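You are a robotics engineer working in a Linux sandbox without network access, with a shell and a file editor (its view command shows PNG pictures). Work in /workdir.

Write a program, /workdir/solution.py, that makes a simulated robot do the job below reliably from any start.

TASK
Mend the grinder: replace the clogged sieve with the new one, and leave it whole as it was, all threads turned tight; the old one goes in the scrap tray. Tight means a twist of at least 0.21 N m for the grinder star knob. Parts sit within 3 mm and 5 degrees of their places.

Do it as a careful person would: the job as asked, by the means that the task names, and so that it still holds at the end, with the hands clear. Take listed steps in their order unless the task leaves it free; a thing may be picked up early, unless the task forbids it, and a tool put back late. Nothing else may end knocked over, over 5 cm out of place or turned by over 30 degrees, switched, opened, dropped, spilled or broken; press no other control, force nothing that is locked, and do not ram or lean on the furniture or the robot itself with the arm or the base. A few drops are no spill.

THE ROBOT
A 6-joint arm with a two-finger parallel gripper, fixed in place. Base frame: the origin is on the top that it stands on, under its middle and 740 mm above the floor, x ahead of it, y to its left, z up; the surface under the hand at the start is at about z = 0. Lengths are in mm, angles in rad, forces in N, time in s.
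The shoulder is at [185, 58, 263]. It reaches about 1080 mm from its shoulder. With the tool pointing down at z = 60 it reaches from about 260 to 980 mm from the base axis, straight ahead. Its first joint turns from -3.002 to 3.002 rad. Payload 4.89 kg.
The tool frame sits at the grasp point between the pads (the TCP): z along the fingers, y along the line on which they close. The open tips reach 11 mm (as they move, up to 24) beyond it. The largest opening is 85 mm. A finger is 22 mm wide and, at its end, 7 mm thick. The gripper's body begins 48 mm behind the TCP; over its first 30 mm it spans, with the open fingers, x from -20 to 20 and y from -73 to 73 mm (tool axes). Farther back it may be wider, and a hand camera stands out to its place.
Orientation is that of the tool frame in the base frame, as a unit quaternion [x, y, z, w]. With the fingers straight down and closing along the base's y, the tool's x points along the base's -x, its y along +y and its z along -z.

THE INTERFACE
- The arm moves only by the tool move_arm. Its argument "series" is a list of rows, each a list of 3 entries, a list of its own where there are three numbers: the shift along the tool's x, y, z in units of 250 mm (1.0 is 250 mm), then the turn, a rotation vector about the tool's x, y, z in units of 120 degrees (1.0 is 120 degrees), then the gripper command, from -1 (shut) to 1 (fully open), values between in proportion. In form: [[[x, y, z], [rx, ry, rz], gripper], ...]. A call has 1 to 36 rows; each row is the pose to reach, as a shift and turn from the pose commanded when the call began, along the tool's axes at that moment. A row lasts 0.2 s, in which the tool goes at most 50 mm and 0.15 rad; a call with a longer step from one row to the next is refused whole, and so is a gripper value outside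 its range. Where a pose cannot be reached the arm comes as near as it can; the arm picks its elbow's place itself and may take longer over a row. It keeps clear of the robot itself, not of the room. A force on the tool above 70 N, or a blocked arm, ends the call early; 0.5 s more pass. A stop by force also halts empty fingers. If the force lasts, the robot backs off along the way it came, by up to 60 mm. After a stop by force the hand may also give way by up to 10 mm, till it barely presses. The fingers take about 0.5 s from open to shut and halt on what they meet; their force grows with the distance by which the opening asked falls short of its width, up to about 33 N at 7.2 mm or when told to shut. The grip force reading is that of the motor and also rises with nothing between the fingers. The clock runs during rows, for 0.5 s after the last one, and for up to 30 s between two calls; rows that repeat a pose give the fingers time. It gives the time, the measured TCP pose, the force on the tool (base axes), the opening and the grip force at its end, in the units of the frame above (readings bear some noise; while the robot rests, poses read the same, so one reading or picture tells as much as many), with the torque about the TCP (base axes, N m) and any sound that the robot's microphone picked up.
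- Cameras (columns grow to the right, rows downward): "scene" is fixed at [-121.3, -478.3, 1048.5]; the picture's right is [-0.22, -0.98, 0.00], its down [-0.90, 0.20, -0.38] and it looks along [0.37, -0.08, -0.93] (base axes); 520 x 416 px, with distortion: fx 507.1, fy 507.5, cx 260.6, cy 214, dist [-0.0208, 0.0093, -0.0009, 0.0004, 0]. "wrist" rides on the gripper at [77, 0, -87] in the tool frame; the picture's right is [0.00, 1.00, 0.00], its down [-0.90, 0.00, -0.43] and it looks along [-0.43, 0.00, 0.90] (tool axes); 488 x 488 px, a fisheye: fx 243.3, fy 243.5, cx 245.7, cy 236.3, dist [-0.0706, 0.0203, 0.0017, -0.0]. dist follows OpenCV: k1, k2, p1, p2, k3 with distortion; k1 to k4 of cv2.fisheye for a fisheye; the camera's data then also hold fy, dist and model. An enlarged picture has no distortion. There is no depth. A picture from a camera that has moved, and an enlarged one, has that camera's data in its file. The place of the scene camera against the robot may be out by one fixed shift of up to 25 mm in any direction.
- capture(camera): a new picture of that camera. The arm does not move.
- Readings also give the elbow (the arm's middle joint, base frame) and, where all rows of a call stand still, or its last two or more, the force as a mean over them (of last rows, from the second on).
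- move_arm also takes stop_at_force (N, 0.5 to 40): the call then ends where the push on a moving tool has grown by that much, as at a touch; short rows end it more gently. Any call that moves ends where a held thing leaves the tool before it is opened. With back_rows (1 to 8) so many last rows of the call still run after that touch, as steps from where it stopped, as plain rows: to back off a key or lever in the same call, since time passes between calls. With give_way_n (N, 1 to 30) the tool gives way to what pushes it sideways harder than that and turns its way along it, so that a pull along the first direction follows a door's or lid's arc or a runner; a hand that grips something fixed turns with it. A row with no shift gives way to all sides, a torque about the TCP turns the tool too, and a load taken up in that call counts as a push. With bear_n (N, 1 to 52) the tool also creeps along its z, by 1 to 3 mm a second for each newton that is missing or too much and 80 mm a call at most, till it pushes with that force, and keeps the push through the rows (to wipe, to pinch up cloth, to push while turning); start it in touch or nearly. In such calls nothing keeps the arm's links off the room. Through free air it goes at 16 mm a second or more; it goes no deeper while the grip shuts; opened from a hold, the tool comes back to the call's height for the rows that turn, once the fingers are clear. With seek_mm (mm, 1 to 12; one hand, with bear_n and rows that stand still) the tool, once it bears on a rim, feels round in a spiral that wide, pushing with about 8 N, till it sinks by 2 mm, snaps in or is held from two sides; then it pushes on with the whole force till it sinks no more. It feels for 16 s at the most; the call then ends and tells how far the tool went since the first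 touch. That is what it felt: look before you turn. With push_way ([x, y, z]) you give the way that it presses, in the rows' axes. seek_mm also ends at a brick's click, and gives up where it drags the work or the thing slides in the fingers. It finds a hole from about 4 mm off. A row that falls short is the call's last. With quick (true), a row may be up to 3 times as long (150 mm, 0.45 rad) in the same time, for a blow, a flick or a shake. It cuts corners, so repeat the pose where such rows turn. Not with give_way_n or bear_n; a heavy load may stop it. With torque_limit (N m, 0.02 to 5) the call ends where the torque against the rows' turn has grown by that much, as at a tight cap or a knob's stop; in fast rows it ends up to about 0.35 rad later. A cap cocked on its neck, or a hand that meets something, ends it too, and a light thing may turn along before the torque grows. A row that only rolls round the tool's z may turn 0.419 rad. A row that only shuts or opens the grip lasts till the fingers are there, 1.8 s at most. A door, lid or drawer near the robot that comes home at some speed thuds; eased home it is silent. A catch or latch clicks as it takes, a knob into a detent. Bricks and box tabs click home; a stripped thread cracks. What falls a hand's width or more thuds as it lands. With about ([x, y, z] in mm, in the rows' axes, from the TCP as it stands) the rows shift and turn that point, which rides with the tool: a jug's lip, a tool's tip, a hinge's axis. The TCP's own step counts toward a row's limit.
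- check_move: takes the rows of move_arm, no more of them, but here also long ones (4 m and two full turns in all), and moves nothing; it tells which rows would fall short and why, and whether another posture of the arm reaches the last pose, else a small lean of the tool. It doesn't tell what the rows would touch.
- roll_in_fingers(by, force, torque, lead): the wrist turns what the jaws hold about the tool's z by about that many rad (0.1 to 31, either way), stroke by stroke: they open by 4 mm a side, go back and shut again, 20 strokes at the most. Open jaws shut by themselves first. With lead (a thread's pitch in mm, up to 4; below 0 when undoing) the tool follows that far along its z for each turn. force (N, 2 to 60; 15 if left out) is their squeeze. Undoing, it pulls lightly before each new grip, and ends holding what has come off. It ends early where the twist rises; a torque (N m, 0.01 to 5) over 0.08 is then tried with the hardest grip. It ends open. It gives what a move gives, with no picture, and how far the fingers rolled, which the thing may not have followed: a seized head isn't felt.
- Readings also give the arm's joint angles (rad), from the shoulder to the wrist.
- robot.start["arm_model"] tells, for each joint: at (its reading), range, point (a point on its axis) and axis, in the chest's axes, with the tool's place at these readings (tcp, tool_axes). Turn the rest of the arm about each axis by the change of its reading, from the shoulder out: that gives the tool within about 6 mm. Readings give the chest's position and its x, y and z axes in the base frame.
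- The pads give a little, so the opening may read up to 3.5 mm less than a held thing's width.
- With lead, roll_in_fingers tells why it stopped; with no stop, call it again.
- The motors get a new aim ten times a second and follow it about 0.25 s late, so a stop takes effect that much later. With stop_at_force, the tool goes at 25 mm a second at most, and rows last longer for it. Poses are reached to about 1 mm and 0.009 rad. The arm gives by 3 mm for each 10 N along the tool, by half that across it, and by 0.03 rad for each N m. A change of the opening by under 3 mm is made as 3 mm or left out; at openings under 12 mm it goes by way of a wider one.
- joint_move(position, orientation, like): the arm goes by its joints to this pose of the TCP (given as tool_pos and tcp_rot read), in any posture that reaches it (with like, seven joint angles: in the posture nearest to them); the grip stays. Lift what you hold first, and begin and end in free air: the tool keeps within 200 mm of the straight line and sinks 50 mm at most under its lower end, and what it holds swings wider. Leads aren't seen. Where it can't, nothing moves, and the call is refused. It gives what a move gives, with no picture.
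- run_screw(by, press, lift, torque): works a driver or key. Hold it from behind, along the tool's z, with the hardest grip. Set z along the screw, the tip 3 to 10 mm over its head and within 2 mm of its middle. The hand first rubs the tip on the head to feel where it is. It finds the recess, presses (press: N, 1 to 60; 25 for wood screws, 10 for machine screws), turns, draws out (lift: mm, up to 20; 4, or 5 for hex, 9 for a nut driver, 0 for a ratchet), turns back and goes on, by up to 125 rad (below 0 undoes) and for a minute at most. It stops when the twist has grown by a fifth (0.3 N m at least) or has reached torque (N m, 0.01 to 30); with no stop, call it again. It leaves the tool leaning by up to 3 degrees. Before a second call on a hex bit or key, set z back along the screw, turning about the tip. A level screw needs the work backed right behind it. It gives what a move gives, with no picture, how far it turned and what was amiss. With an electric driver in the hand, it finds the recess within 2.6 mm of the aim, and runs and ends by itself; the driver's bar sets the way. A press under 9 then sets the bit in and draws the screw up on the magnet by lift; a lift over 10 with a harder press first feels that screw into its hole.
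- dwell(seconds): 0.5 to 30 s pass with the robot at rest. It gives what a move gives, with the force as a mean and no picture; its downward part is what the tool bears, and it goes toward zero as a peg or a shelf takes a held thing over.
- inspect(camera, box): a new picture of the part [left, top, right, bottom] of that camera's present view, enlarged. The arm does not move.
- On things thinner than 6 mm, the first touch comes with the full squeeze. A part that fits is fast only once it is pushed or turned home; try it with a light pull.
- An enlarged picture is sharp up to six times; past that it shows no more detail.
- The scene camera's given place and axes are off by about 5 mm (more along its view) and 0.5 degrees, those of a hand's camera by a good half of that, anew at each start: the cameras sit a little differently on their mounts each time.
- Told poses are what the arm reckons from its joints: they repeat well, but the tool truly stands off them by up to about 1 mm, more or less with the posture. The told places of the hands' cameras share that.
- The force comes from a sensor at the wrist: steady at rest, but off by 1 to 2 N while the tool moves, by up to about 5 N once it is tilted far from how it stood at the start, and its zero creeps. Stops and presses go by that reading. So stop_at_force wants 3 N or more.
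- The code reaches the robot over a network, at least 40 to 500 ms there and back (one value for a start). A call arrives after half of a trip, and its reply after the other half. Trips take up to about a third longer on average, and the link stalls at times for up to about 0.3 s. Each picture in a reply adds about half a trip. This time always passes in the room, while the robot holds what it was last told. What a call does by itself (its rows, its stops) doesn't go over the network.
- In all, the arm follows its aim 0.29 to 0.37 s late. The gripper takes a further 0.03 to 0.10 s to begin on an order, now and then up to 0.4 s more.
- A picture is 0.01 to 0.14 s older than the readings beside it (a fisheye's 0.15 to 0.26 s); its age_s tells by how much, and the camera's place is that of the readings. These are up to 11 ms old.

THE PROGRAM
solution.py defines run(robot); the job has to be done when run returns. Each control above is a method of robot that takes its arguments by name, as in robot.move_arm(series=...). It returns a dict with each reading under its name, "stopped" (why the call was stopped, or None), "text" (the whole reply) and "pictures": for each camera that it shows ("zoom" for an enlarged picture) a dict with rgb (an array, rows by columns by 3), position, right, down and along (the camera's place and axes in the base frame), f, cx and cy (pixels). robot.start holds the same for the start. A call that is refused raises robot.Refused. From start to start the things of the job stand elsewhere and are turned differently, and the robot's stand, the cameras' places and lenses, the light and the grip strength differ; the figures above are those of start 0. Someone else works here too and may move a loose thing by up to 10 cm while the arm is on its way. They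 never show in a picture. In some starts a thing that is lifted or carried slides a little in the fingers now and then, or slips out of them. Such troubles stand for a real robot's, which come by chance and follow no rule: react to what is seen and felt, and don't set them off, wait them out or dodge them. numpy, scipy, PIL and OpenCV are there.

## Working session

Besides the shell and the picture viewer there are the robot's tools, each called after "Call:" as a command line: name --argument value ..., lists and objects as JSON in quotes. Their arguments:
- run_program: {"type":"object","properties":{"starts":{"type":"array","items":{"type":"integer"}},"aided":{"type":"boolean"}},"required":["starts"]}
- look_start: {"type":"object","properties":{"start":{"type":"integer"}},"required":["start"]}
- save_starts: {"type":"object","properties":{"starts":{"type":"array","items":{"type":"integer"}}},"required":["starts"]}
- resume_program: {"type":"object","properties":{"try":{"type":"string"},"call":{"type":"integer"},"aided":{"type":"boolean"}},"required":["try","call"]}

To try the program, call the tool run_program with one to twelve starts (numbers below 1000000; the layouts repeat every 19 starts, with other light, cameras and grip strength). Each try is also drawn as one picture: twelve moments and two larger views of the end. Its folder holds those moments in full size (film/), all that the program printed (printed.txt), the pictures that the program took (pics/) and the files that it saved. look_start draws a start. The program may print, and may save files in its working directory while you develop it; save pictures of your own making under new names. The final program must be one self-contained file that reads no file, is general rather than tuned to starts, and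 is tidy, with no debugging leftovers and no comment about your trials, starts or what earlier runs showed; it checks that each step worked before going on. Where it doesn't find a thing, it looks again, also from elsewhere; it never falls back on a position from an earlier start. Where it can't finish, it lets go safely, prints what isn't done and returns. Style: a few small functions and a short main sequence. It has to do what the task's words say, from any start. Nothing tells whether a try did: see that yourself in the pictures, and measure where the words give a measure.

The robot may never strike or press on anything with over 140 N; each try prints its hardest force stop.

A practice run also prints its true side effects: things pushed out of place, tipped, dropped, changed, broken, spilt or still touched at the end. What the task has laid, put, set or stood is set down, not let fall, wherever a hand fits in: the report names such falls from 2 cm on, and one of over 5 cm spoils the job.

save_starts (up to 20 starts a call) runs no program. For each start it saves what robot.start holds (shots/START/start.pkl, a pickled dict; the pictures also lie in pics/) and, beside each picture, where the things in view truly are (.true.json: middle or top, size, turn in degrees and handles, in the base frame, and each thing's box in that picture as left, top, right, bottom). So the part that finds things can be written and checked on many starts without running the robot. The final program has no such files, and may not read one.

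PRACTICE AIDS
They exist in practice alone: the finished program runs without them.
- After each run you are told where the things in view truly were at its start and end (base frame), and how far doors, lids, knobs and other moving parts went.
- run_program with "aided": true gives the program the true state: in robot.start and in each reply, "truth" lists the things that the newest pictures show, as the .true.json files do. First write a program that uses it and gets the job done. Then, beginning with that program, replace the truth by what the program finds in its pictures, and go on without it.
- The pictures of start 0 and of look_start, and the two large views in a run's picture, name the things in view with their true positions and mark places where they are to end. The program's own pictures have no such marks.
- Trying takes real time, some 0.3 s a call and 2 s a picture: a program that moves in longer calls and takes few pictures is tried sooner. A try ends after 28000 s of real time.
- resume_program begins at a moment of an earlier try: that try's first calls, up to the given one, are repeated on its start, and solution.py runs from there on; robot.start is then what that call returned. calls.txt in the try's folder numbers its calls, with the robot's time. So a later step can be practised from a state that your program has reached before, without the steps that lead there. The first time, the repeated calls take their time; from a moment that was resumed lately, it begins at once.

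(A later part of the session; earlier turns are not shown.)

```bash
cd /workdir; ls; ls dev; wc -l dev/main.py; sed -n 1,330p dev/main.py
```

```text
__pycache__
dev
pics
runs
shots
solution.py
start0
M2.npy
a.png
b.png
b.sh
c.png
cases.pkl
e1.py
ed.py
f.sh
hold.pkl
hook.py
inj.py
inj2.py
lib0.py
lib1.py
m1.py
main.py
main_v1.py
main_v2.py
main_v3a.py
models.py
mont.py
o1.py
o10.py
o11.py
o12.py
o13.py
o14.py
o15.py
o16.py
o17.py
o18.py
o19.py
o2.py
o20.py
o21.py
o22.py
o23.py
o24.py
o3.py
o4.py
o5.py
o6.py
o7.py
o8.py
o9.py
sc_a.png
sc_b.png
t1.py
t2.py
t3.py
t4.py
t5.py
t6.py
u.py
vis.py
vm.py
wr_a.png
wr_b.png
x1.py
x2.py
x3.py
x4.py
1286 dev/main.py
"""Mends the grain grinder: swaps its clogged sieve for the new one and closes it again.

Lengths are in mm and angles in rad. A pose is a 4x4 matrix in the base frame;
a part's origin is the middle of its underside.
"""
from contextlib import suppress
from dataclasses import dataclass

import cv2
import numpy as np
from scipy.ndimage import map_coordinates
from scipy.optimize import least_squares
from scipy.spatial import cKDTree
from scipy.spatial.transform import Rotation

UP = np.array([0.0, 0.0, 1.0])
TRIES = 6
SURVEY_Z = 330      # TCP height that clears everything on the bench
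TRAVEL_Z = 235      # TCP height that clears the whole grinder
CLEARANCE = 14      # between a carried part and what lies beneath it
GAP = 12            # by which the open jaws are wider than a part
WRIST_LIMIT = 3.0
STROKE = 0.4        # half the swing that the cover leaves the fingers round a knob
TIGHT = 0.32        # N m, well above the 0.21 asked for


class Mishap(Exception):
    """A step did not work, but may be tried again."""


class Failure(Exception):
    """The job cannot be finished."""


# ---------------------------------------------------------------- geometry

def wrap(angle):
    return (angle + np.pi) % (2 * np.pi) - np.pi


def unit(angle):
    return np.stack([np.cos(angle), np.sin(angle), np.zeros_like(angle)], -1)


def turn(rotvec):
    return Rotation.from_rotvec(rotvec).as_matrix()


def frame(origin, rotation=np.eye(3)):
    pose = np.eye(4)
    pose[:3, :3], pose[:3, 3] = rotation, origin
    return pose


def upright(origin, yaw=0.0):
    return frame(origin, turn(UP * yaw))


def downward(origin, yaw):
    """The tool pointing down, with its camera on the side of yaw."""
    return frame(origin, turn(UP * yaw) @ np.diag([1, -1, -1]))


def tilted(tool, angle, beyond=0.0):
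    """The tool leant back from its camera's side, about a point that far beyond the TCP."""
    return tool @ frame([0, 0, beyond], turn([0, angle, 0])) @ frame([0, 0, -beyond])


def raised(pose, height):
    return frame(UP * height) @ pose


def at_height(pose, z):
    return raised(pose, z - pose[2, 3])


def at_least(pose, z):
    return at_height(pose, max(z, pose[2, 3]))


def nudged(pose, step):
    """The pose shifted by step[:3] and turned by step[3:] about its origin, in base axes."""
    return frame(pose[:3, 3] + step[:3], turn(step[3:]) @ pose[:3, :3])


def leaning(toward, angle):
    """The turn that leans the vertical by this angle toward this direction."""
    return turn(angle * unit(toward + np.pi / 2))


def heading(pose):
    return np.arctan2(pose[1, 0], pose[0, 0])


def lean(pose):
    return np.arccos(np.clip(pose[2, 2], -1, 1))


def apart(a, b):
    """The level distance between two poses."""
    return np.linalg.norm(a[:2, 3] - b[:2, 3])


def within(points, pose, half):
    """Whether points lie over the rectangle of these half sides about the pose."""
    return (np.abs(((points - pose[:3, 3]) @ pose[:3, :3])[..., :2]) < half).all(-1)


def grid(middle, half, step):
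    t = np.arange(-half, half + step / 2, step)
    x, y = np.meshgrid(t, t)
    return np.dstack([x, y, 0 * x]) + middle


# ---------------------------------------------------------------- the parts

def rim(radius, z, face=1, wall=1, at=(0, 0), lobes=0.0, n=60):
    """A round edge between a level face (1 up, -1 down) and a wall (1 outer, -1 inner, 0 hidden).

    Each point holds its place, the edge's direction and the normals of face and wall."""
    a = np.arange(n) * 2 * np.pi / n
    r = (radius + lobes * np.cos(5 * a))[:, None]
    along = r * unit(a + np.pi / 2) - 5 * lobes * np.sin(5 * a)[:, None] * unit(a)
    along /= np.linalg.norm(along, axis=1, keepdims=True)
    return np.stack([r * unit(a) + [*at, z], along, np.tile(UP * face, (n, 1)),
                     wall * np.cross(along, UP)], 1)


def rectangle(half_x, half_y, z):
    """The four upper edges of a box, in the form that rim gives."""
    return np.array([[(out + t * np.cross(UP, out)) * [half_x, half_y, 0] + UP * z,
                      np.cross(UP, out), UP, out]
                     for out in unit(np.arange(4) * np.pi / 2) for t in np.linspace(-0.97, 0.97, 22)])


def placed(edges, pose):
    edges = edges @ pose[:3, :3].T
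    edges[:, 0] += pose[:3, 3]
    return edges


@dataclass(eq=False)
class Shape:
    edges: np.ndarray   # those that show when it stands
    body: np.ndarray    # those by which it is known any way up
    radius: float
    height: float
    grip: float     # TCP height above the underside
    width: float    # opening of the jaws that hold it
    socket: float   # how far it sinks into or onto its place
    match: float    # the least agreement with a close picture that shows it standing
    likeness: float     # the same for pictures from all sides that show it toppled
    waist: tuple    # height and width at which it is taken when it lies toppled
    fold: int = 0   # its symmetry; 0 for a round part

    def stands(self, pose):
        return lean(pose) < min(0.1, 3 / self.radius)

    def turns(self, pose, count):
        """Evenly spread turns about its axis, within its symmetry."""
        angles = (np.arange(count) - count // 2) / count * 2 * np.pi / self.fold if self.fold else [0]
        return [pose[:3, :3] @ turn(UP * a) for a in angles]


@dataclass(eq=False)
class Part:
    name: str
    shape: Shape
    home: np.ndarray            # where it is put into the grinder
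    pose: np.ndarray = None     # where it was last seen
    yaw: float = 0.0            # how the hand best stands to it
    before: list = None         # the survey from before it was picked up, till it stands again

    def point(self, height):
        """The point of its axis at this height above its underside."""
        return self.pose[:3] @ [0, 0, height, 1]

    @property
    def middle(self):
        return self.point(self.shape.height / 2)


STUD_ANGLES = np.radians([210.0, 90.0, 330.0])
STUDS = 70 * unit(STUD_ANGLES)
KNOB_TOP = np.concatenate([rim(14.2, 21, lobes=1.16), rim(2.9, 21, wall=0, lobes=0.2, n=15)])
COVER_TOP = np.concatenate([rim(28, 93), rim(25.4, 93, wall=0), rim(52, 44)])
EARS = np.concatenate([rim(r, 8, wall=wall, at=stud[:2], n=24)
                       for stud in STUDS for r, wall in ((12, 1), (3.3, -1))])
KNOB_HEAD = np.concatenate([KNOB_TOP, rim(14.2, 8, face=-1, lobes=1.16)])
THROAT_TOP = np.concatenate([rim(29, 10), rim(29, 6, face=-1), rim(6.9, 28, wall=0, n=40)])
SIEVE_TOP = np.concatenate([rim(28.4, 34), rim(26.1, 34, wall=0)])
KNOB = Shape(KNOB_HEAD, np.concatenate([KNOB_HEAD, rim(8, 0, face=-1, n=30)]),
             radius=16, height=21, grip=29.5, width=30, socket=6, match=0.58, likeness=0.58, waist=(14.5, 30), fold=5)
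COVER = Shape(np.concatenate([COVER_TOP, EARS]),
              np.concatenate([COVER_TOP, rim(52, 0, face=-1), rim(49, 0, face=-1, wall=0)]),
              radius=82, height=93, grip=90, width=55.5, socket=20, match=0.3, likeness=0.56, waist=(90, 55.5), fold=3)
THROAT = Shape(THROAT_TOP, np.concatenate([THROAT_TOP, rim(10.7, 28, n=30), rim(25, 0, face=-1),
                                           rim(6.9, 0, face=-1, wall=0, n=40)]),
               radius=29, height=28, grip=36.5, width=21.5, socket=6, match=0.75, likeness=0.6, waist=(8, 58))
SIEVE = Shape(np.concatenate([SIEVE_TOP, rim(28.4, 0, face=-1, n=20), rim(26.1, 0, face=-1, wall=-1, n=20)]),
              np.concatenate([SIEVE_TOP, placed(SIEVE_TOP, downward(UP * 34, 0))]),
              radius=29, height=34, grip=35, width=57.5, socket=26, match=0.62, likeness=0.62, waist=(17, 57))
PLATE_Z, EAR_Z, ROTOR_Z, THROAT_Z, TRAY_Z = 82, 90, 108, 110, 4
THREAD = 6          # how far a knob screws down
STROKE_Z = 124      # TCP height at which the fingers hold a knob all along its thread
BOX_HALF, BOX_Z = (95, 90), 70
LEDGES = (BOX_Z, PLATE_Z, EAR_Z + THREAD / 2, THROAT_Z)     # where a fallen part may rest on the grinder
BASE = np.concatenate([rectangle(*BOX_HALF, BOX_Z), rectangle(117, 12, 8), rim(31, ROTOR_Z), rim(15, ROTOR_Z),
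                       *[rim(r, PLATE_Z) for r in (50, 67, 84)],
                       *[rim(3, 102, at=stud[:2], n=6) for stud in STUDS]])
TRAY = np.concatenate([rectangle(60, 50, 28), rectangle(25, 15, TRAY_Z)])
ROUND_GRINDER = np.concatenate([rim(84.2, PLATE_Z, n=90), placed(COVER_TOP, frame(UP * PLATE_Z))])
GRINDER = np.concatenate([ROUND_GRINDER] + [placed(KNOB_TOP, upright(stud + UP * EAR_Z, np.pi / 10))
                                            for stud in STUDS])


# ---------------------------------------------------------------- seeing

def sample(image, at):
    return cv2.remap(image, at.astype(np.float32), None, cv2.INTER_LINEAR)


class View:
    """A picture with its camera; mount is the camera's error, in its own axes."""

    def __init__(self, picture, mount=np.zeros(6)):
        self.camera = picture
        self.tone = cv2.GaussianBlur(np.log(picture["rgb"].astype(np.float32) + 15), (0, 0), 1.2)
        gx, gy = self.slope = [cv2.Sobel(self.tone, -1, *d, scale=1 / 8) for d in ((1, 0), (0, 1))]
        xx, yy, xy = (gx * gx).mean(2), (gy * gy).mean(2), (gx * gy).mean(2)
        self.steepness = np.sqrt(xx + yy)
        self.grain = np.dstack([xx - yy, 2 * xy]) / (xx + yy + 0.012 ** 2)[..., None]
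        self.remount(mount)

    def remount(self, mount):
        axes = np.array([self.camera[k] for k in ("right", "down", "along")])
        self.eye = self.camera["position"] + mount[:3] @ axes
        self.axes = turn(mount[3:]) @ axes

    def shrunk(self, scale):
        c = self.camera
        small = View({**c, "rgb": cv2.resize(c["rgb"], None, fx=scale, fy=scale, interpolation=cv2.INTER_AREA),
                      "f": c["f"] * scale, "fy": c.get("fy", c["f"]) * scale,
                      "cx": (c["cx"] + 0.5) * scale - 0.5, "cy": (c["cy"] + 0.5) * scale - 0.5})
        small.eye, small.axes = self.eye, self.axes
        return small

    def pixel(self, points):
        c = self.camera
        x, y, z = np.moveaxis((points - self.eye) @ self.axes.T, -1, 0)
        off = np.hypot(x, y) + 1e-9
        if c.get("model") == "fisheye":
            angle = np.arctan2(off, z)
            spread = angle * np.polyval([*c["dist"][::-1], 1], angle ** 2)
        else:
            spread = off / np.maximum(z, 1e-3)
            spread *= np.polyval([*c.get("dist", [0, 0])[1::-1], 1], np.minimum(spread, 1) ** 2)
        return np.stack([c["f"] * spread * x / off + c["cx"],
                         c.get("fy", c["f"]) * spread * y / off + c["cy"]], -1)

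    def shows(self, points):
        at = self.pixel(points)
        return ((at > 0) & (at < self.tone.shape[1::-1])).all(-1)

    def facing(self, edges, points):
        """Whether the face or the wall at each edge point looks toward the camera."""
        sight = self.eye - points
        return ((sight * edges[:, 2]).sum(-1) > 0) | ((sight * edges[:, 3]).sum(-1) > 0)

    def trace(self, edges, points):
        """Where edge points lie in the picture, and the edge's normals there."""
        at = self.pixel(points)
        way = self.pixel(points + edges[:, 1] / 2) - at
        return at, way[..., ::-1] * [1, -1] / (np.linalg.norm(way, axis=-1, keepdims=True) + 1e-9)


def agreement(view, edges, shifts=np.zeros((1, 3))):
    """How well the picture's edges run along the model's (-1 to 1), for each shift of the model."""
    scores = []
    for chunk in np.array_split(shifts, 1 + len(shifts) // 2000):
        points = edges[:, 0] + chunk[:, None]
        at, normal = view.trace(edges, points)
        grain, (nx, ny) = sample(view.grain, at), np.moveaxis(normal, -1, 0)
        along = grain[..., 0] * (nx * nx - ny * ny) + grain[..., 1] * 2 * nx * ny
        scores.append(np.average(along, 1, view.facing(edges, points) + 1e-9))
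    return np.concatenate(scores)


def best(matches, count=None):
    return sorted(matches, key=lambda match: -match[0])[:count]


def peaks(scores, places, spacing, count):
    """The indices of the best few places that lie this far apart."""
    for _ in range(count):
        top = scores.argmax()
        yield top
        scores = np.where(np.linalg.norm(places - places[top], axis=1) < spacing, -1, scores)


def search(views, edges, places, turns=(np.eye(3),), count=1):
    """The best few (score, pose) of the model among these places and turns."""
    places = places.reshape(-1, 3)
    shown = np.any([view.shows(places) for view in views], 0)
    places = places[shown] if shown.any() else places[:1]
    scores = np.array([np.mean([agreement(view, placed(edges, frame(0, t)), places) for view in views], 0)
                       for t in turns])
    return [(scores[:, i].max(), frame(places[i], turns[scores[:, i].argmax()]))
            for i in peaks(scores.max(0), places[:, :2], 15, count)]


def snap(view, edges, pose, reach):
    """Pairs the model's edge points with picture edges within reach; gives their misfit(pose)."""
    world = placed(edges, pose)
    seen = view.facing(world, world[:, 0])
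    edges, world = edges[seen], world[seen]
    at, normal = view.trace(world, world[:, 0])
    scale = view.camera["f"] / np.linalg.norm(world[:, 0] - view.eye, axis=1)
    steps = np.linspace(-1, 1, 41)
    line = at[:, None] + np.outer(np.maximum(reach * scale, 2), steps)[..., None] * normal[:, None]
    across = sum(sample(g, line) * normal[:, None, k, None] for k, g in enumerate(view.slope))
    strength = np.sqrt((across ** 2).mean(2))
    inner = strength[:, 1:-1]
    crests = inner * (inner > strength[:, :-2]) * (inner >= strength[:, 2:])
    pick = np.arange(len(at)), np.argmax(np.sqrt(crests) * np.exp(-steps[1:-1] ** 2), 1)
    found = line[:, 1:-1][pick]
    weight = crests[pick] ** 2 / (crests[pick] ** 2 + 0.012 ** 2) / scale
    return lambda pose: weight * ((view.pixel(placed(edges, pose)[:, 0]) - found) * normal).sum(1)
```

```bash
cd /workdir; sed -n 330,700p dev/main.py
```

```text
def solve(misfit, start, reach):
    """Robust least squares on unknowns that are scaled by their prior spread."""
    return least_squares(lambda x: np.concatenate([*misfit(x), 0.2 * reach * x]), start,
                         loss="cauchy", f_scale=0.25 * reach, max_nfev=15).x


def refine(views, edges, pose, slack, coarseness=1.0):
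    """The (score, pose) that fits best nearby; slack is the spread of 3 shifts and 3 turns."""
    step = np.zeros(6)
    for reach in coarseness * np.array([2.0, 1.4, 1.0, 0.7, 0.6]):
        pairs = [snap(view, edges, nudged(pose, step * slack), reach) for view in views]
        step = solve(lambda x: [misfit(nudged(pose, x * slack)) for misfit in pairs], step, reach)
    pose = nudged(pose, step * slack)
    return np.mean([agreement(view, placed(edges, pose)) for view in views]), pose


def spot_ears(view, pose):
    """The cover's pose turned to where its ears show, if that is clearly not where the pose has them."""
    angles = np.radians(np.arange(-15, 16))
    scores = [agreement(view, placed(EARS, pose @ upright(0, a)))[0] - 0.06 * (abs(a) > 0.03) for a in angles]
    return pose @ upright(0, angles[np.argmax(scores)])


def spot_lying(views, shape, middle, footings, admits):
    """The (score, pose) of a part that rests any way up near this place, on footings and in a pose admitted."""
    step, centred = 1.2 + shape.radius / 14, frame(-UP * shape.height / 2)
    edges = placed(shape.body, centred)
    coarse = [view.shrunk(2 / step * np.linalg.norm(middle - view.eye) / view.camera["f"]) for view in views]
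    places = footings(grid([*middle[:2], 0], 11 * step, step))
    tilts = [leaning(2.4 * i, np.arccos(1 - i / 125)) for i in range(251)]

    def sift(matches):
        return [(score * admits(pose @ centred), pose) for score, pose in matches]

    scores, poses = map(np.array, zip(*sift(match for tilt in tilts for match in search(
        coarse, edges[::4], places - UP * (edges[:, 0] @ tilt[2]).min(), [tilt], 2))))
    varied = peaks(scores, np.hstack([poses[:, :3, 2], poses[:, :3, 3] / shape.radius]), 0.4, 36)
    slack = np.array([3, 3, 3, 0.15, 0.15, 0.15])
    fits = [refine(coarse, edges, poses[i], slack, step) for i in varied]
    for count, fine in ((36, step / 2), (10, step / 4), (3, 1), (2, 1)):
        cube = np.array([grid(UP * z * fine, 2 * fine, fine) for z in range(-2, 3)])
        fits = [search(views, edges[::2], cube + pose[:3, 3], shape.turns(pose, 12 if shape is KNOB else 1))[0]
                for _, pose in best(fits, count)]
        fits = sift(refine(views, edges, pose, slack, max(fine, 1)) for _, pose in fits)
        score, pose = best(fits)[0]
        fits.append((score, pose @ downward(UP * (2 * shape.waist[0] - shape.height), 0)))
    return score, pose @ centred


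def spot_changes(before, after, places, size, count):
    """The few places that look most changed between two sets of views from the same poses."""
    change = 0
    for old, new in zip(before, after):
        differs = np.abs(new.tone - old.tone).max(2) - 1.5 * np.minimum(old.steepness, new.steepness)
        differs = cv2.GaussianBlur(np.clip(differs - 0.05, 0, 0.2), (0, 0), size / 3)
        change += np.sqrt(map_coordinates(differs, new.pixel(places).T[::-1], order=1))
    return [places[i] for i in peaks(change, places[:, :2], 2 * size, count) if change[i] > 0.2]


def spot_grinder(view, places):
    """Likely poses of the whole grinder in one picture, the best first."""
    outline = np.concatenate([GRINDER[::3], rectangle(*BOX_HALF, BOX_Z - 5)])
    turns = [turn(UP * a) for a in np.radians(np.arange(0, 360, 5))]
    found = [match for _, pose in search([view], ROUND_GRINDER[::3], places, count=10)
             for match in search([view], outline, grid(pose[:3, 3], 6, 2), turns)]
    return best(found)


def calibrate(views, rough):
    """Fits the grinder's pose and the hand camera's mount error to views from all round."""
    spread = np.array([3, 3, 5, 0.006, 0.006, 0.006, 10, 10, 0, 0, 0, 0.05])

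    def grinder(x):
        for view in views:
            view.remount((x * spread)[:6])
        return nudged(rough, (x * spread)[6:])

    def misfit(x):
        pose = grinder(x)
        return [pair(pose) for pair in pairs]

    near = np.array([grid(rough[:3, 3] + UP * z, 14, 1.4) for z in range(-12, 13, 4)])
    poses = [search([view], GRINDER[::3], near, [rough[:3, :3]])[0][1] for view in views]
    x = np.zeros(len(spread))
    for reach in (4.0, 3.0, 2.0, 1.4, 1.0, 0.7, 0.6):
        pairs = [snap(view, GRINDER, pose, reach) for view, pose in zip(views, poses)]
        x = solve(misfit, x, reach)
        poses = [grinder(x)] * len(views)
    score = np.mean([agreement(view, placed(GRINDER, poses[0])) for view in views])
    return score, poses[0], (x * spread)[:6]


def spot_tray(view, middle):
    """The pose of the red tray, its x along the long side, if the picture shows all of it."""
    places = grid([*middle[:2], 26], 500, 2)
    tone = sample(view.tone, view.pixel(places))
    red = np.uint8(tone[..., 0] - tone[..., 1:].max(2) > 0.55)
    for outline in cv2.findContours(red, cv2.RETR_EXTERNAL, cv2.CHAIN_APPROX_SIMPLE)[0]:
        corners = np.float32(places[outline[:, 0, 1], outline[:, 0, 0], :2])
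        centre, size, degrees = cv2.minAreaRect(corners)
        if 108 < max(size) < 150 and 88 < min(size) < 130:
            return upright([*centre, 0], np.radians(degrees + 90 * (size[1] > size[0])))
    return None


def bare_bench(view, places, middle):
    """Which of these points of the bench the picture shows plain and of the hue that lies round the middle."""
    at = view.pixel(places)
    tone = cv2.blur(sample(view.tone, at), (3, 3))
    light = tone.mean(2)
    hue = tone - light[..., None]
    around = (np.abs(np.linalg.norm(places - middle, axis=2) - 200) < 50) & view.shows(places)
    plain = (sample(view.steepness, at) < 0.025) & (light > np.median(light[around]) - 0.7)
    plain &= np.linalg.norm(hue - np.median(hue[around & plain], 0), axis=2) < 0.027
    _, patch, stats, _ = cv2.connectedComponentsWithStats(np.uint8(plain), connectivity=4)
    return plain & (stats[patch, cv2.CC_STAT_AREA] > 600)


# ---------------------------------------------------------------- the arm

class Arm:
    """Moves by absolute poses: pose is the one measured, aim the last commanded, plumb the last pointing down."""

    def __init__(self, robot):
        self.robot, start = robot, robot.start
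        self.read(start)
        self.aim, self.plumb, self.opening = self.pose, self.pose, 85
        model = start["arm_model"]
        self.pivot = np.add(start["chest position"], model["point"][0])
        self.offset = np.subtract(model["tcp"], model["point"][0]) @ model["axis"][1]
        self.lens, self.lens_pose = View(start["pictures"]["wrist"]), self.pose
        self.mount = np.zeros(6)

    def read(self, reply):
        self.pose = frame(reply["tool_pos"], Rotation.from_quat(reply["tcp_rot"]).as_matrix())
        self.lift, self.twist = reply["ft_force"][2], reply["torque"][2]
        self.width = reply["gripper_width"]

    def take_bearings(self):
        """Takes the measured pose for the aim, but keeps the aim's turn if that is as good as reached."""
        reached = np.linalg.norm((self.pose - self.aim)[:3, :3]) < 0.025
        self.aim = frame(self.pose[:3, 3], (self.aim if reached else self.pose)[:3, :3])

    def azimuth(self, place):
        x, y, _ = place - self.pivot
        return np.arctan2(y, x) - np.arcsin(min(1, self.offset / np.hypot(x, y)))

    def wrist(self, place, yaw):
        """The last joint's angle with the tool pointing down; 0 turns the camera to the base."""
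        return wrap(self.azimuth(place) + np.pi - yaw)

    def within_limit(self, place, yaw):
        wrist = self.wrist(place, yaw)
        return yaw + wrist - np.clip(wrist, -WRIST_LIMIT, WRIST_LIMIT)

    def above(self, place, z, wrist=0.0):
        return downward([*place[:2], z], self.azimuth(place) + np.pi - wrist)

    def line(self, start, goal, step=45, arc=0.14):
        """The poses of a straight move, turning the way that the wrist can."""
        a, b = start[:3, 3], goal[:3, 3]
        swing = wrap(self.azimuth(b) - self.azimuth(a))
        swing += self.wrist(a, heading(start)) - self.wrist(b, heading(goal))
        if abs(wrap(swing)) < 0.05 and np.linalg.norm(b - a) < 10:
            swing = wrap(swing)
        rest = Rotation.from_matrix((turn(UP * swing) @ start[:3, :3]).T @ goal[:3, :3]).as_rotvec()
        n = 1 + int(max(np.linalg.norm(b - a) / step, (abs(swing) + np.linalg.norm(rest)) / arc))
        return [frame(a + (b - a) * f, turn(UP * swing * f) @ start[:3, :3] @ turn(rest * f))
                for f in np.arange(1, n + 1) / n]

    def rows(self, way):
        """The rows for (pose, opening) pairs, with turns that run on past half a turn."""
        rows, last = [], np.array([0, 0, 0, 1])
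        for pose, opening in way:
            step = np.linalg.inv(self.aim) @ pose
            quaternion = Rotation.from_matrix(step[:3, :3]).as_quat()
            last = quaternion * np.sign(quaternion @ last)
            twist = 2 * last[:3] / np.sinc(np.arccos(np.clip(last[3], -1, 1)) / np.pi)
            rows.append([list(step[:3, 3] / 250), list(twist / np.radians(120)), opening / 42.5 - 1])
        return rows

    def follow(self, way, **options):
        """Runs through (pose, opening) pairs; True if a touch or twist asked for ended it."""
        for i in range(0, len(way), 36):
            start, part = self.aim, way[i:i + 36]
            if start[2, 2] < -0.999:
                self.plumb = downward(start[:3, 3], heading(start))
            reply = self.robot.move_arm(series=self.rows(part), **options)
            self.read(reply)
            self.aim, self.opening = part[-1]
            stopped = reply["stopped"] or ""
            askew = np.linalg.norm((self.pose - self.aim)[:3, :3]) > 0.15
            if "on the row's line" in stopped:
                run = self.aim[:3, 3] - start[:3, 3]
                rest = (self.pose - self.aim)[:3, 3] @ run / (run @ run + 1e-9)
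                self.aim = self.pose if askew else frame(rest * run) @ self.aim
            elif stopped or askew or np.linalg.norm((self.pose - self.aim)[:3, 3]) > 12:
                self.aim = self.pose
                if "torque grew" not in stopped:
                    raise Mishap(stopped or "a pose is out of reach")
            if stopped:
                return True
        return False

    def go(self, *goals, **options):
        way = [pose for a, b in zip([self.aim, *goals], goals) for pose in self.line(a, b)]
        return self.follow([(pose, self.opening) for pose in way + way[-1:]], **options)

    def feel(self, height, force):
        """Goes straight up or down, slowly; True if it met that force on the way."""
        return self.go(raised(self.aim, height), stop_at_force=force)

    def seek(self):
        """Bears down lightly and feels round in a small spiral for a hole."""
        self.read(self.robot.move_arm(series=self.rows([(self.aim, self.opening)] * 2), bear_n=8, seek_mm=4))
        self.take_bearings()

    def jaws(self, opening):
        self.follow([(self.aim, opening)] * 2)

    def loosen(self):
        self.jaws(min(self.width + 8, 85))

    def hop(self, goal, z, **options):
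        """Goes to the goal, crossing no lower than the height z; True if a touch ended it."""
        self.go(at_least(self.aim, z))
        self.take_bearings()
        return self.go(at_least(goal, z), **options) or self.go(goal, **options)

    def rise(self, height):
        """Goes up slowly and brings the tool back to pointing down, here or where it last did so."""
        up = raised(self.aim, height)
        here = downward(up[:3, 3], heading(up))
        self.go(*([here] if self.reaches(here) else [up, at_height(self.plumb, up[2, 3])]), stop_at_force=20)

    def settle(self, goal, below=0.0):
        """Corrects the aim till the point that far below the TCP measures on its goal."""
        for _ in range(5):
            miss = (goal - self.pose)[:3] @ [0, 0, below, 1]
            swing = wrap(heading(goal) - heading(self.pose))
            if np.linalg.norm(miss[:2]) < 0.45 and abs(miss[2]) < 1 and abs(swing) < 0.005:
                return
            self.go(nudged(self.aim, np.r_[miss, UP * swing] * 0.8))

    def reaches(self, *goals):
        way = [pose for a, b in zip([self.aim, *goals], goals) for pose in self.line(a, b, 200, 1.0)]
        reply = self.robot.check_move(series=self.rows((pose, self.opening) for pose in way[:36]))
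        return "fall short" not in reply["text"]

    def transit(self, goal):
        """Goes to a pose high above the bench, by the joints where a straight line is barred."""
        z = max(goal[2, 3], self.aim[2, 3])
        if not self.reaches(*self.line(at_height(self.aim, z), at_height(goal, z), 60, 0.3)):
            self.go(at_height(self.aim, z))
            quaternion = Rotation.from_matrix(goal[:3, :3]).as_quat()
            self.read(self.robot.joint_move(position=[*goal[:2, 3], z + 70], orientation=list(quaternion)))
            self.aim = self.pose
        self.hop(goal, z)

    def look(self):
        return View(self.robot.capture(camera="wrist")["pictures"]["wrist"], self.mount)

    def zoom(self, point, radius):
        """An enlarged picture of the ball of this radius about the point."""
        self.lens.remount(self.mount)
        point = (self.lens_pose @ np.linalg.inv(self.pose) @ [*point, 1])[:3]
        half = max(41, radius * self.lens.camera["f"] / np.linalg.norm(point - self.lens.eye))
        size = np.array(self.lens.tone.shape[1::-1])
        middle = np.clip(self.lens.pixel(point), 20, size - 20)
        box = [*np.maximum(middle - half, 0), *np.minimum(middle + half, size)]
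        reply = self.robot.inspect(camera="wrist", box=[int(b) for b in box])
        return View(reply["pictures"]["zoom"], self.mount)


# ---------------------------------------------------------------- the bench

def hand(opening):
    """Boxes round fingers, links, knuckles and camera: middle x, half x, half y, depth below the TCP."""
    return np.array([[0, 11, opening / 2 + 10, 24], [0, 20, opening / 2 + 32, -10],
                     [0, 20, 73, -45], [30, 78, 45, -68]])


def gaps(points, tool, opening):
    """For each box of the hand and each point: the level gap, and the TCP height that clears it."""
    x, y, z = ((points - tool[:3, 3] * [1, 1, 0]) @ turn(UP * heading(tool))).T
    middle, half_x, half_y, depth = hand(opening).T[..., None]
    return np.maximum(np.abs(x - middle) - half_x, np.abs(y) - half_y), z + depth


def room(points, tool, opening):
    """How far the hand stands from the nearest of these points, up to 20 mm."""
    gap, height = gaps(points, tool, opening)
    return gap[height > tool[2, 3]].min(initial=20)


def headroom(points, tool, opening, radius=0, hang=0):
    """The least TCP height at which the hand, and a thing hanging in it, clear these points."""
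    gap, height = gaps(points, tool, opening)
    beneath = np.linalg.norm(points[:, :2] - tool[:2, 3], axis=1) < radius + 6
    return max(height[gap < 6].max(initial=0), points[beneath, 2].max(initial=0) + hang)


class Bench:
    """What stands where: the grinder, its parts, the tray and whatever else is not bare bench."""

    def __init__(self):
        self.knobs = [Part(f"star knob {i + 1}", KNOB, frame(stud + UP * (EAR_Z + THREAD)))
                      for i, stud in enumerate(STUDS)]
        self.cover = Part("cover", COVER, frame(UP * PLATE_Z))
        self.throat = Part("feed throat", THROAT, frame(UP * THROAT_Z))
        self.old = Part("clogged sieve", SIEVE, frame(UP * PLATE_Z))
        self.new = Part("new sieve", SIEVE, frame(UP * PLATE_Z))
        self.parts = [*self.knobs, self.cover, self.throat, self.old, self.new]
        self.grinder = self.axis = self.tray = self.places = self.bare = self.views = None
        self.once_bare = False

    def set_grinder(self, grinder, yaw):
        self.grinder, self.axis = grinder, grinder[:3, 3]
        self.places = grid(self.axis, 500, 5)
        for part in self.parts:
            part.pose = part.home = grinder @ part.home
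            part.yaw = yaw
        for knob, angle in zip(self.knobs, STUD_ANGLES):
            knob.pose, knob.yaw = raised(knob.home, -THREAD), heading(grinder) + angle

    def bare_in(self, views):
        return np.any([bare_bench(view, self.places, self.axis) for view in views], 0)

    def chart(self, views):
        self.views, self.bare = views, self.bare_in(views)
        self.once_bare = self.once_bare | self.bare
        trays = [tray for view in views if (tray := spot_tray(view, self.axis)) is not None]
        if trays and (self.tray is None or apart(self.tray, trays[0]) > 15):
            self.tray = trays[0]

    def known(self, skip=None):
        things = [(BASE, self.grinder), (TRAY, self.tray)]
        things += [(part.shape.edges, part.pose) for part in self.parts if part is not skip]
        return np.concatenate([placed(edges, pose)[:, 0] for edges, pose in things if pose is not None])

    def relief(self):
        """The heights of unknown things: tall if large and far out, but for strayed parts and the floor in front."""
        strange = ~self.bare & (cKDTree(self.known()[:, :2]).query(self.places[..., :2])[0] > 35)
        _, patch, stats, _ = cv2.connectedComponentsWithStats(np.uint8(strange))
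        size = 7 * np.sqrt(stats[patch, cv2.CC_STAT_AREA])
        x, y, _ = np.moveaxis((self.places - self.axis) @ self.grinder[:3, :3], 2, 0)
        front, behind = np.where(size > 380, 20, 110), 2.5 * np.maximum(np.hypot(x, y) - 110, 1)
        height = np.minimum(size, np.where(y < -BOX_HALF[1], front, behind))
        return strange * np.where(self.once_bare, np.minimum(height, 140), height)

    def obstacles(self, skip=None):
        """Points on the tops of all things but this part."""
        height = self.relief()
        return np.concatenate([self.known(skip), (self.places + UP * height[..., None])[height > 0]])

    def free_places(self, part, near):
        """Places with room for the part, off the ways of the sieves, the nearest first."""
        ends = [pose[:3, 3] for pose in (self.tray, self.new.pose) if pose is not None]
        taken = np.concatenate([self.obstacles(part), *np.linspace(self.axis, ends, 30)])
        places = self.places[::2, ::2].reshape(-1, 3)
        places = places[cKDTree(taken[:, :2]).query(places[:, :2])[0] > part.shape.radius + 28]
        return places[np.argsort(np.linalg.norm(places - near[:3, 3], axis=1))]

    def footings(self, places):
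        """Where a thing may rest over these places of the bench."""
        on_box = within(places, self.grinder, BOX_HALF)
        return np.concatenate([places[~on_box] + UP * TRAY_Z / 2, *[places[on_box] + UP * z for z in LEDGES]])

    def hiding_places(self, part, views):
        """Where these pictures may show a lost part: on the bench, in the tray or on the grinder."""
```

```bash
cd /workdir; sed -n 700,1000p dev/main.py
```

```text
        """Where these pictures may show a lost part: on the bench, in the tray or on the grinder."""
        places = grid(self.axis, 450, 3).reshape(-1, 3)
        to_open, to_clutter = (cKDTree(self.places[mask]).query(places)[0]
                               for mask in (self.relief() < 250, ~self.bare_in(views)))
        on_box = within(places, self.grinder, BOX_HALF)
        found = [places[~on_box & (to_open < part.shape.radius / 2 + 20) & (to_clutter < 25)],
                 self.footings(places[on_box])]
        if self.tray is not None:
            found.append(places[within(places, self.tray, (50, 40))] + UP * TRAY_Z)
        found = np.concatenate(found)
        return found[self.vacant(part, found + UP * part.shape.height / 2)]

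    def vacant(self, part, middles):
        """Whether the part could have its middle here: on top of its home, or where no other part is."""
        others = cKDTree([other.middle for other in self.parts if other is not part])
        x, y, z = (middles - part.home[:3, 3]).T
        spacing = max(23, 0.6 * part.shape.radius)
        homely = (np.hypot(x, y) < spacing) & (z > part.shape.height / 2 - 4)
        return homely | (others.query(middles)[0] > spacing)

    def admits(self, part, pose):
        """Whether the part could lie so, sunk neither into the grinder nor into another part."""
        points = placed(part.shape.body, pose)[:, 0]
        out = np.linalg.norm((points - self.axis)[:, :2], axis=1)
        ground = np.select([out < 13, out < 78, within(points, self.grinder, np.subtract(BOX_HALF, 6))],
                           [ROTOR_Z, PLATE_Z, BOX_Z])
        return (points[:, 2] > ground - 7).all() and self.vacant(part, pose[:3] @ [0, 0, part.shape.height / 2, 1])

    def is_home(self, part):
        pose, home = part.pose, part.home
        if part.shape is COVER and abs(wrap(3 * (heading(pose) - heading(home)))) > 3 * 0.15:
            return False
        return apart(pose, home) < 3 and pose[2, 3] < home[2, 3] + 3 and part.shape.stands(pose)

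    def is_scrapped(self, part):
        return within(part.middle, self.tray, (42, 32)) and part.middle[2] < TRAY_Z + part.shape.radius + 2


# ---------------------------------------------------------------- the job

class Job:
    def __init__(self, robot):
        self.robot, self.arm, self.bench = robot, Arm(robot), Bench()
        self.held = self.hold = None    # the part in the fingers and its pose in the tool frame

    # Finding things

    def sight_grinder(self):
        """Finds the grinder roughly, by the scene camera and then from right above."""
        arm = self.arm
        places = grid(0, 950, 5)
        places = places[np.abs(np.linalg.norm(places, axis=2) - 625) < 325]
        ahead = arm.pose[:3, 3] * [1, 1, 0]
        for swing in (0, 0.5, -0.5, 1.0, -1.0):
            scene = View(self.robot.capture(camera="scene")["pictures"]["scene"])
            near = places[np.linalg.norm(places - arm.pose[:3, 3], axis=1) < 650]
            for view, region in ((scene, places), (arm.look(), near)):
                score, pose = spot_grinder(view, region)[0]
                if score > 0.35:
                    arm.transit(arm.above(pose[:3, 3], SURVEY_Z))
                    score, pose = spot_grinder(arm.look(), grid(pose[:3, 3], 120, 4))[0]
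                    if score > 0.42:
                        return pose
            arm.transit(arm.above(turn(UP * swing) @ ahead, SURVEY_Z + 100))
        raise Failure("the grinder was not found")

    def measure(self):
        """Looks at the grinder from the side of each knob, which also calibrates the hand camera."""
        arm, rough, views = self.arm, self.sight_grinder(), []
        axis, angles = rough[:3, 3], STUD_ANGLES + heading(rough)
        for angle in sorted(angles, key=lambda a: arm.wrist(axis, a)):
            knob = axis + 70 * unit(angle)
            yaw = np.mean(self.swing(knob, angle))
            arm.hop(downward(axis + UP * TRAVEL_Z, arm.within_limit(axis, yaw)), TRAVEL_Z)
            views.append(arm.zoom(axis + UP * 110, 105))
            arm.hop(downward(knob + UP * 160, yaw), TRAVEL_Z)
            views.append(arm.zoom(knob + UP * 110, 45))
        score, grinder, mount = calibrate(views, rough)
        if score < 0.35:
            raise Mishap("the grinder could not be measured")
        arm.mount = mount
        self.bench.set_grinder(grinder, min(angles, key=lambda a: abs(arm.wrist(axis, a))))

    def survey(self):
        """Looks round from above the grinder and charts the bench."""
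        arm, views = self.arm, {}
        arm.go(at_least(arm.aim, TRAVEL_Z))
        arm.jaws(85)
        for wrist in np.copysign(2.1, arm.wrist(arm.aim[:3, 3], heading(arm.aim))) * np.array([1, 0, -1]):
            arm.hop(arm.above(self.bench.axis, SURVEY_Z, wrist), TRAVEL_Z)
            views[wrist] = arm.look()
        self.bench.chart([views[wrist] for wrist in sorted(views)])

    def hover(self, goal):
        """Goes to this pose, or above what stands there, and slowly by tall things; False if barred."""
        arm, obstacles = self.arm, self.bench.obstacles()
        way = arm.line(arm.aim, goal, 10)
        clear = [headroom(obstacles, pose, arm.opening) + 15 for pose in way]
        goal = at_least(goal, clear[-1] if clear[-1] < SURVEY_Z else TRAVEL_Z)
        z = min(max(*clear, TRAVEL_Z if len(way) > 6 else 0), SURVEY_Z)
        if room(obstacles, goal, arm.opening) < -25 or not arm.reaches(at_least(arm.aim, z), at_least(goal, z), goal):
            return False
        return not arm.hop(goal, z, **({"stop_at_force": 8} if z == SURVEY_Z else {}))

    def look_round(self, place, z, look):
        """Pictures from all sides that the hand gets to, above a place or on the grinder's side of it."""
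        inward = unit(np.arctan2(*(self.bench.axis - place)[1::-1]))
        return [look() for wrist in (2.1, 0, -2.1)
                if any(self.hover(self.arm.above(place + back * inward, z + back / 2, wrist)) for back in (0, 60, 120))]

    def examine(self, part, guess=None):
        """Looks closely where the part should stand; True if it is there, with its pose renewed."""
        shape, guess = part.shape, part.pose if guess is None else guess
        place = guess[:3, 3]
        above = downward(place + UP * (shape.grip + 60), self.grip_yaw(part, guess))
        if not (shape.stands(guess) and self.hover(above)):
            return False
        view = self.arm.zoom(place + UP * shape.height * 0.6, shape.radius + 28)
        turns = shape.turns(guess, 12 if shape is KNOB else 24)
        _, pose = search([view], shape.edges[::2], grid(place, 12, 0.8), turns)[0]
        score, pose = refine([view], shape.edges, pose, np.array([2, 2, 1, 0, 0, 0.1 * bool(shape.fold)]))
        needed = shape.match if apart(pose, part.home) < 5 else max(shape.match, 0.48)
        if score < needed or not self.bench.admits(part, pose):
            return False
        part.pose, part.before = pose, None
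        return True

    def scrutinize(self, part, middle):
        """Looks at a place from all sides; gives the (score, pose) of the part there, any way up."""
        bench, shape = self.bench, part.shape
        views = self.look_round(middle, middle[2] + shape.height + 90,
                                lambda: self.arm.zoom(middle, 1.4 * shape.radius + 25))
        if len(views) < 2:
            return 0, None
        score, pose = spot_lying(views, shape, middle, bench.footings, lambda pose: bench.admits(part, pose))
        if score < 0.6 * shape.match:
            return 0, None
        if shape is SIEVE and pose[:3, 2] @ (UP - 0.3 * unit(self.arm.azimuth(middle))) < 0:
            pose = pose @ downward(UP * shape.height, 0)
        if shape.stands(pose):
            return float(self.examine(part, upright(pose[:3, 3], heading(part.pose)))), part.pose
        return score - 0.15 * (len(views) < 3), pose

    def identify(self, part, middles):
        """Scrutinizes these places till one clearly holds the part; True if the best will do."""
        score, pose = part.shape.likeness, None
        for middle in middles:
            if score < part.shape.likeness + 0.12:
                score, pose = best([(score, pose), self.scrutinize(part, middle)])[0]
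        if pose is not None:
            part.pose = pose
        return pose is not None

    def lookouts(self, last):
        """Sets of views in which to search: from above the grinder, the last place and the bench around."""
        yield self.bench.views
        for place in (last, *(self.bench.axis + 250 * unit(np.arange(6) * np.pi / 3))):
            yield self.look_round(place, TRAVEL_Z, self.arm.look)

    def hunt(self, part):
        """Searches for a part that is not where it was last seen."""
        bench, shape = self.bench, part.shape
        self.survey()
        half = UP * shape.height / 2
        if part.before:
            places = bench.hiding_places(part, bench.views)
            leads = spot_changes(part.before, bench.views, places + half, shape.radius, 5)
            leads.sort(key=lambda middle: np.linalg.norm((middle - part.middle)[:2]))
            if self.identify(part, [*leads, part.middle]):
                return
        turns = shape.turns(upright(0, heading(part.pose)), 4 if shape is KNOB else 12)
        for views in filter(None, self.lookouts(part.pose[:3, 3])):
            places = bench.hiding_places(part, views)
            leads = [pose for score, pose in search(views, shape.edges[::3], places, turns, 3) if score > 0.25]
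            if not part.before and any(self.examine(part, pose) and self.examine(part) for pose in leads):
                return
            if self.identify(part, [pose[:3, 3] + half for pose in leads]):
                return
        raise Failure(f"the {part.name} was not found")

    def locate(self, part):
        if part.before or not self.examine(part):
            self.hunt(part)

    # Choosing grips and places

    def swing(self, place, outward):
        """The least and greatest yaw of a stroke on the knob at this place."""
        wrist = self.arm.wrist(place, outward)
        return outward + max(-STROKE, wrist - WRIST_LIMIT), outward + min(STROKE, wrist + WRIST_LIMIT)

    def grip_yaw(self, part, pose):
        """The yaw, near the one that suits the part, that leaves the hand room at this pose."""
        arm, place = self.arm, pose[:3, 3] + UP * part.shape.grip
        if apart(pose, part.home) < 5:
            return np.mean(self.swing(place, part.yaw))
        near = self.bench.obstacles(part)
        near = near[np.linalg.norm(near[:, :2] - place[:2], axis=1) < 150]
        yaws = [arm.within_limit(place, part.yaw + a) for a in np.radians(np.arange(-180, 180, 5))]
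        usual = arm.wrist(part.home[:3, 3], self.grip_yaw(part, part.home))
        return max(yaws, key=lambda yaw: room(near, downward(place, yaw), part.shape.width + GAP)
                   - 2 * abs(wrap(yaw - part.yaw)) - abs(arm.wrist(place, yaw) - usual))

    def free_place(self, part):
        """A pose on bare bench well within reach: near the part's home, for the cover away from the bench's edge."""
        near = self.bench.grinder @ frame([60, 200, 0]) if part.shape is COVER else part.home
        free, obstacles = self.bench.free_places(part, near), self.bench.obstacles(part)
        for margin, farthest in ((110, 330), (70, 330), (35, np.inf)):
            places = free[np.linalg.norm(free - self.bench.axis, axis=1) < farthest]
            while len(places):
                pose = frame(places[0], part.pose[:3, :3])
                tool = downward(places[0] + UP * part.shape.grip, self.grip_yaw(part, pose))
                around = [frame(margin * unit(a)) @ tool for a in np.arange(8) * np.pi / 4]
                if room(obstacles, tool, part.shape.width + GAP) > 12 and self.arm.reaches(
                        at_height(tool, TRAVEL_Z), *around):
                    return pose
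                places = places[np.linalg.norm(places - places[0], axis=1) > 25]
        raise Failure(f"there is no room to put the {part.name} down")

    # Handling parts

    def grasp(self, part, z):
        """Goes down round the part, which has just been examined, with open jaws."""
        arm = self.arm
        on_stud = part.shape is KNOB and self.bench.is_home(part)
        arm.jaws(part.shape.width + (7 if on_stud else GAP))
        grip = downward([*part.pose[:2, 3], z], heading(arm.aim))
        if not arm.go(raised(grip, 45), stop_at_force=8):
            arm.settle(raised(grip, 45))
            if not arm.feel(-45, 6):
                return arm.settle(grip)
        raise Mishap(f"the fingers met something above the {part.name}")

    def holds(self, part):
        return abs(self.arm.width - part.shape.width) < 4

    def grip(self, part):
        self.arm.jaws(0)
        self.held, self.hold, part.before = part, np.linalg.inv(self.arm.pose) @ part.pose, self.bench.views

    def lift(self, part, height):
        if self.arm.feel(height, 20):
            self.arm.feel(-10, 15)
            self.arm.loosen()
            self.held = part.before = None
            raise Mishap(f"the {part.name} is stuck")

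    def pick(self, part):
        """Takes the part, which has just been examined, and draws it off its place."""
        arm = self.arm
        self.grasp(part, part.pose[2, 3] + part.shape.grip)
        self.grip(part)
        if not self.holds(part):
            raise Mishap(f"the {part.name} is not in the fingers")
        self.lift(part, (apart(part.pose, part.home) < 8) * part.shape.socket + 8)

    def measure_hold(self, part):
        """Looks at how the part sits in the fingers, in which it may have slid."""
        shape, pose = part.shape, self.arm.pose @ self.hold
        view = self.arm.zoom(pose[:3, 3] + UP * shape.height * 0.6, shape.radius + 15)
        places = np.array([grid(pose[:3, 3] + UP * z, 1.6, 0.8) for z in np.arange(-16, 3, 0.8)])
        turns = shape.turns(pose, 12) if shape is KNOB else [pose[:3, :3]]
        slack = np.array([1, 1, 2, 0.01, 0.01, 0.05 * bool(shape.fold)])
        _, pose = search([view], shape.edges[::2], places, turns)[0]
        score, pose = refine([view], shape.edges, pose, slack)
        if shape is COVER:
            score, pose = refine([view], shape.edges, spot_ears(view, pose), slack)
        if score < shape.match * 0.55 or not self.holds(part):
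            raise Mishap(f"the {part.name} is askew in the fingers")
        self.hold = np.linalg.inv(self.arm.pose) @ pose

    def tool_for(self, target, yaw=None):
        """The tool pose that brings the held part to the target; with a yaw, the part may turn."""
        grip = np.linalg.inv(self.hold)
        return (target if yaw is None else upright(target[:3, 3], yaw - heading(grip))) @ grip

    def carry(self, part, goal, hang=0):
        """Carries the held part to the tool's goal, keeping just above what lies beneath it."""
        arm, obstacles = self.arm, self.bench.obstacles(part)
        way = [arm.aim] + arm.line(arm.aim, at_height(goal, arm.aim[2, 3]), 16)
        need = np.array([headroom(obstacles, pose, part.shape.width, part.shape.radius, max(hang, self.hold[2, 3]))
                         for pose in way]) + CLEARANCE
        need[-1] = max(need[-1], goal[2, 3])
        need = np.minimum(np.maximum.accumulate(need), np.maximum.accumulate(need[::-1])[::-1])
        poses, level = [], arm.aim[2, 3]
        for a, b, z in zip(way, way[1:], np.maximum(need[:-1], need[1:])):
            poses += [at_height(a, z)] * 2 * int(abs(z - level) > 3) + [at_height(b, z)]
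            level = z
        arm.go(*poses)

    def release(self, part, gap=GAP):
        self.arm.jaws(part.shape.width + gap)
        self.held = part.before = None
        self.arm.feel(30, 10)

    def set_down(self, part, target, yaw):
        arm, goal = self.arm, self.tool_for(target, yaw)
        self.carry(part, goal)
        arm.go(at_height(arm.aim, goal[2, 3] - 6), stop_at_force=4)
        if abs(arm.pose[2, 3] - goal[2, 3] - 7) > 11:
            raise Mishap(f"the {part.name} finds no footing")
```

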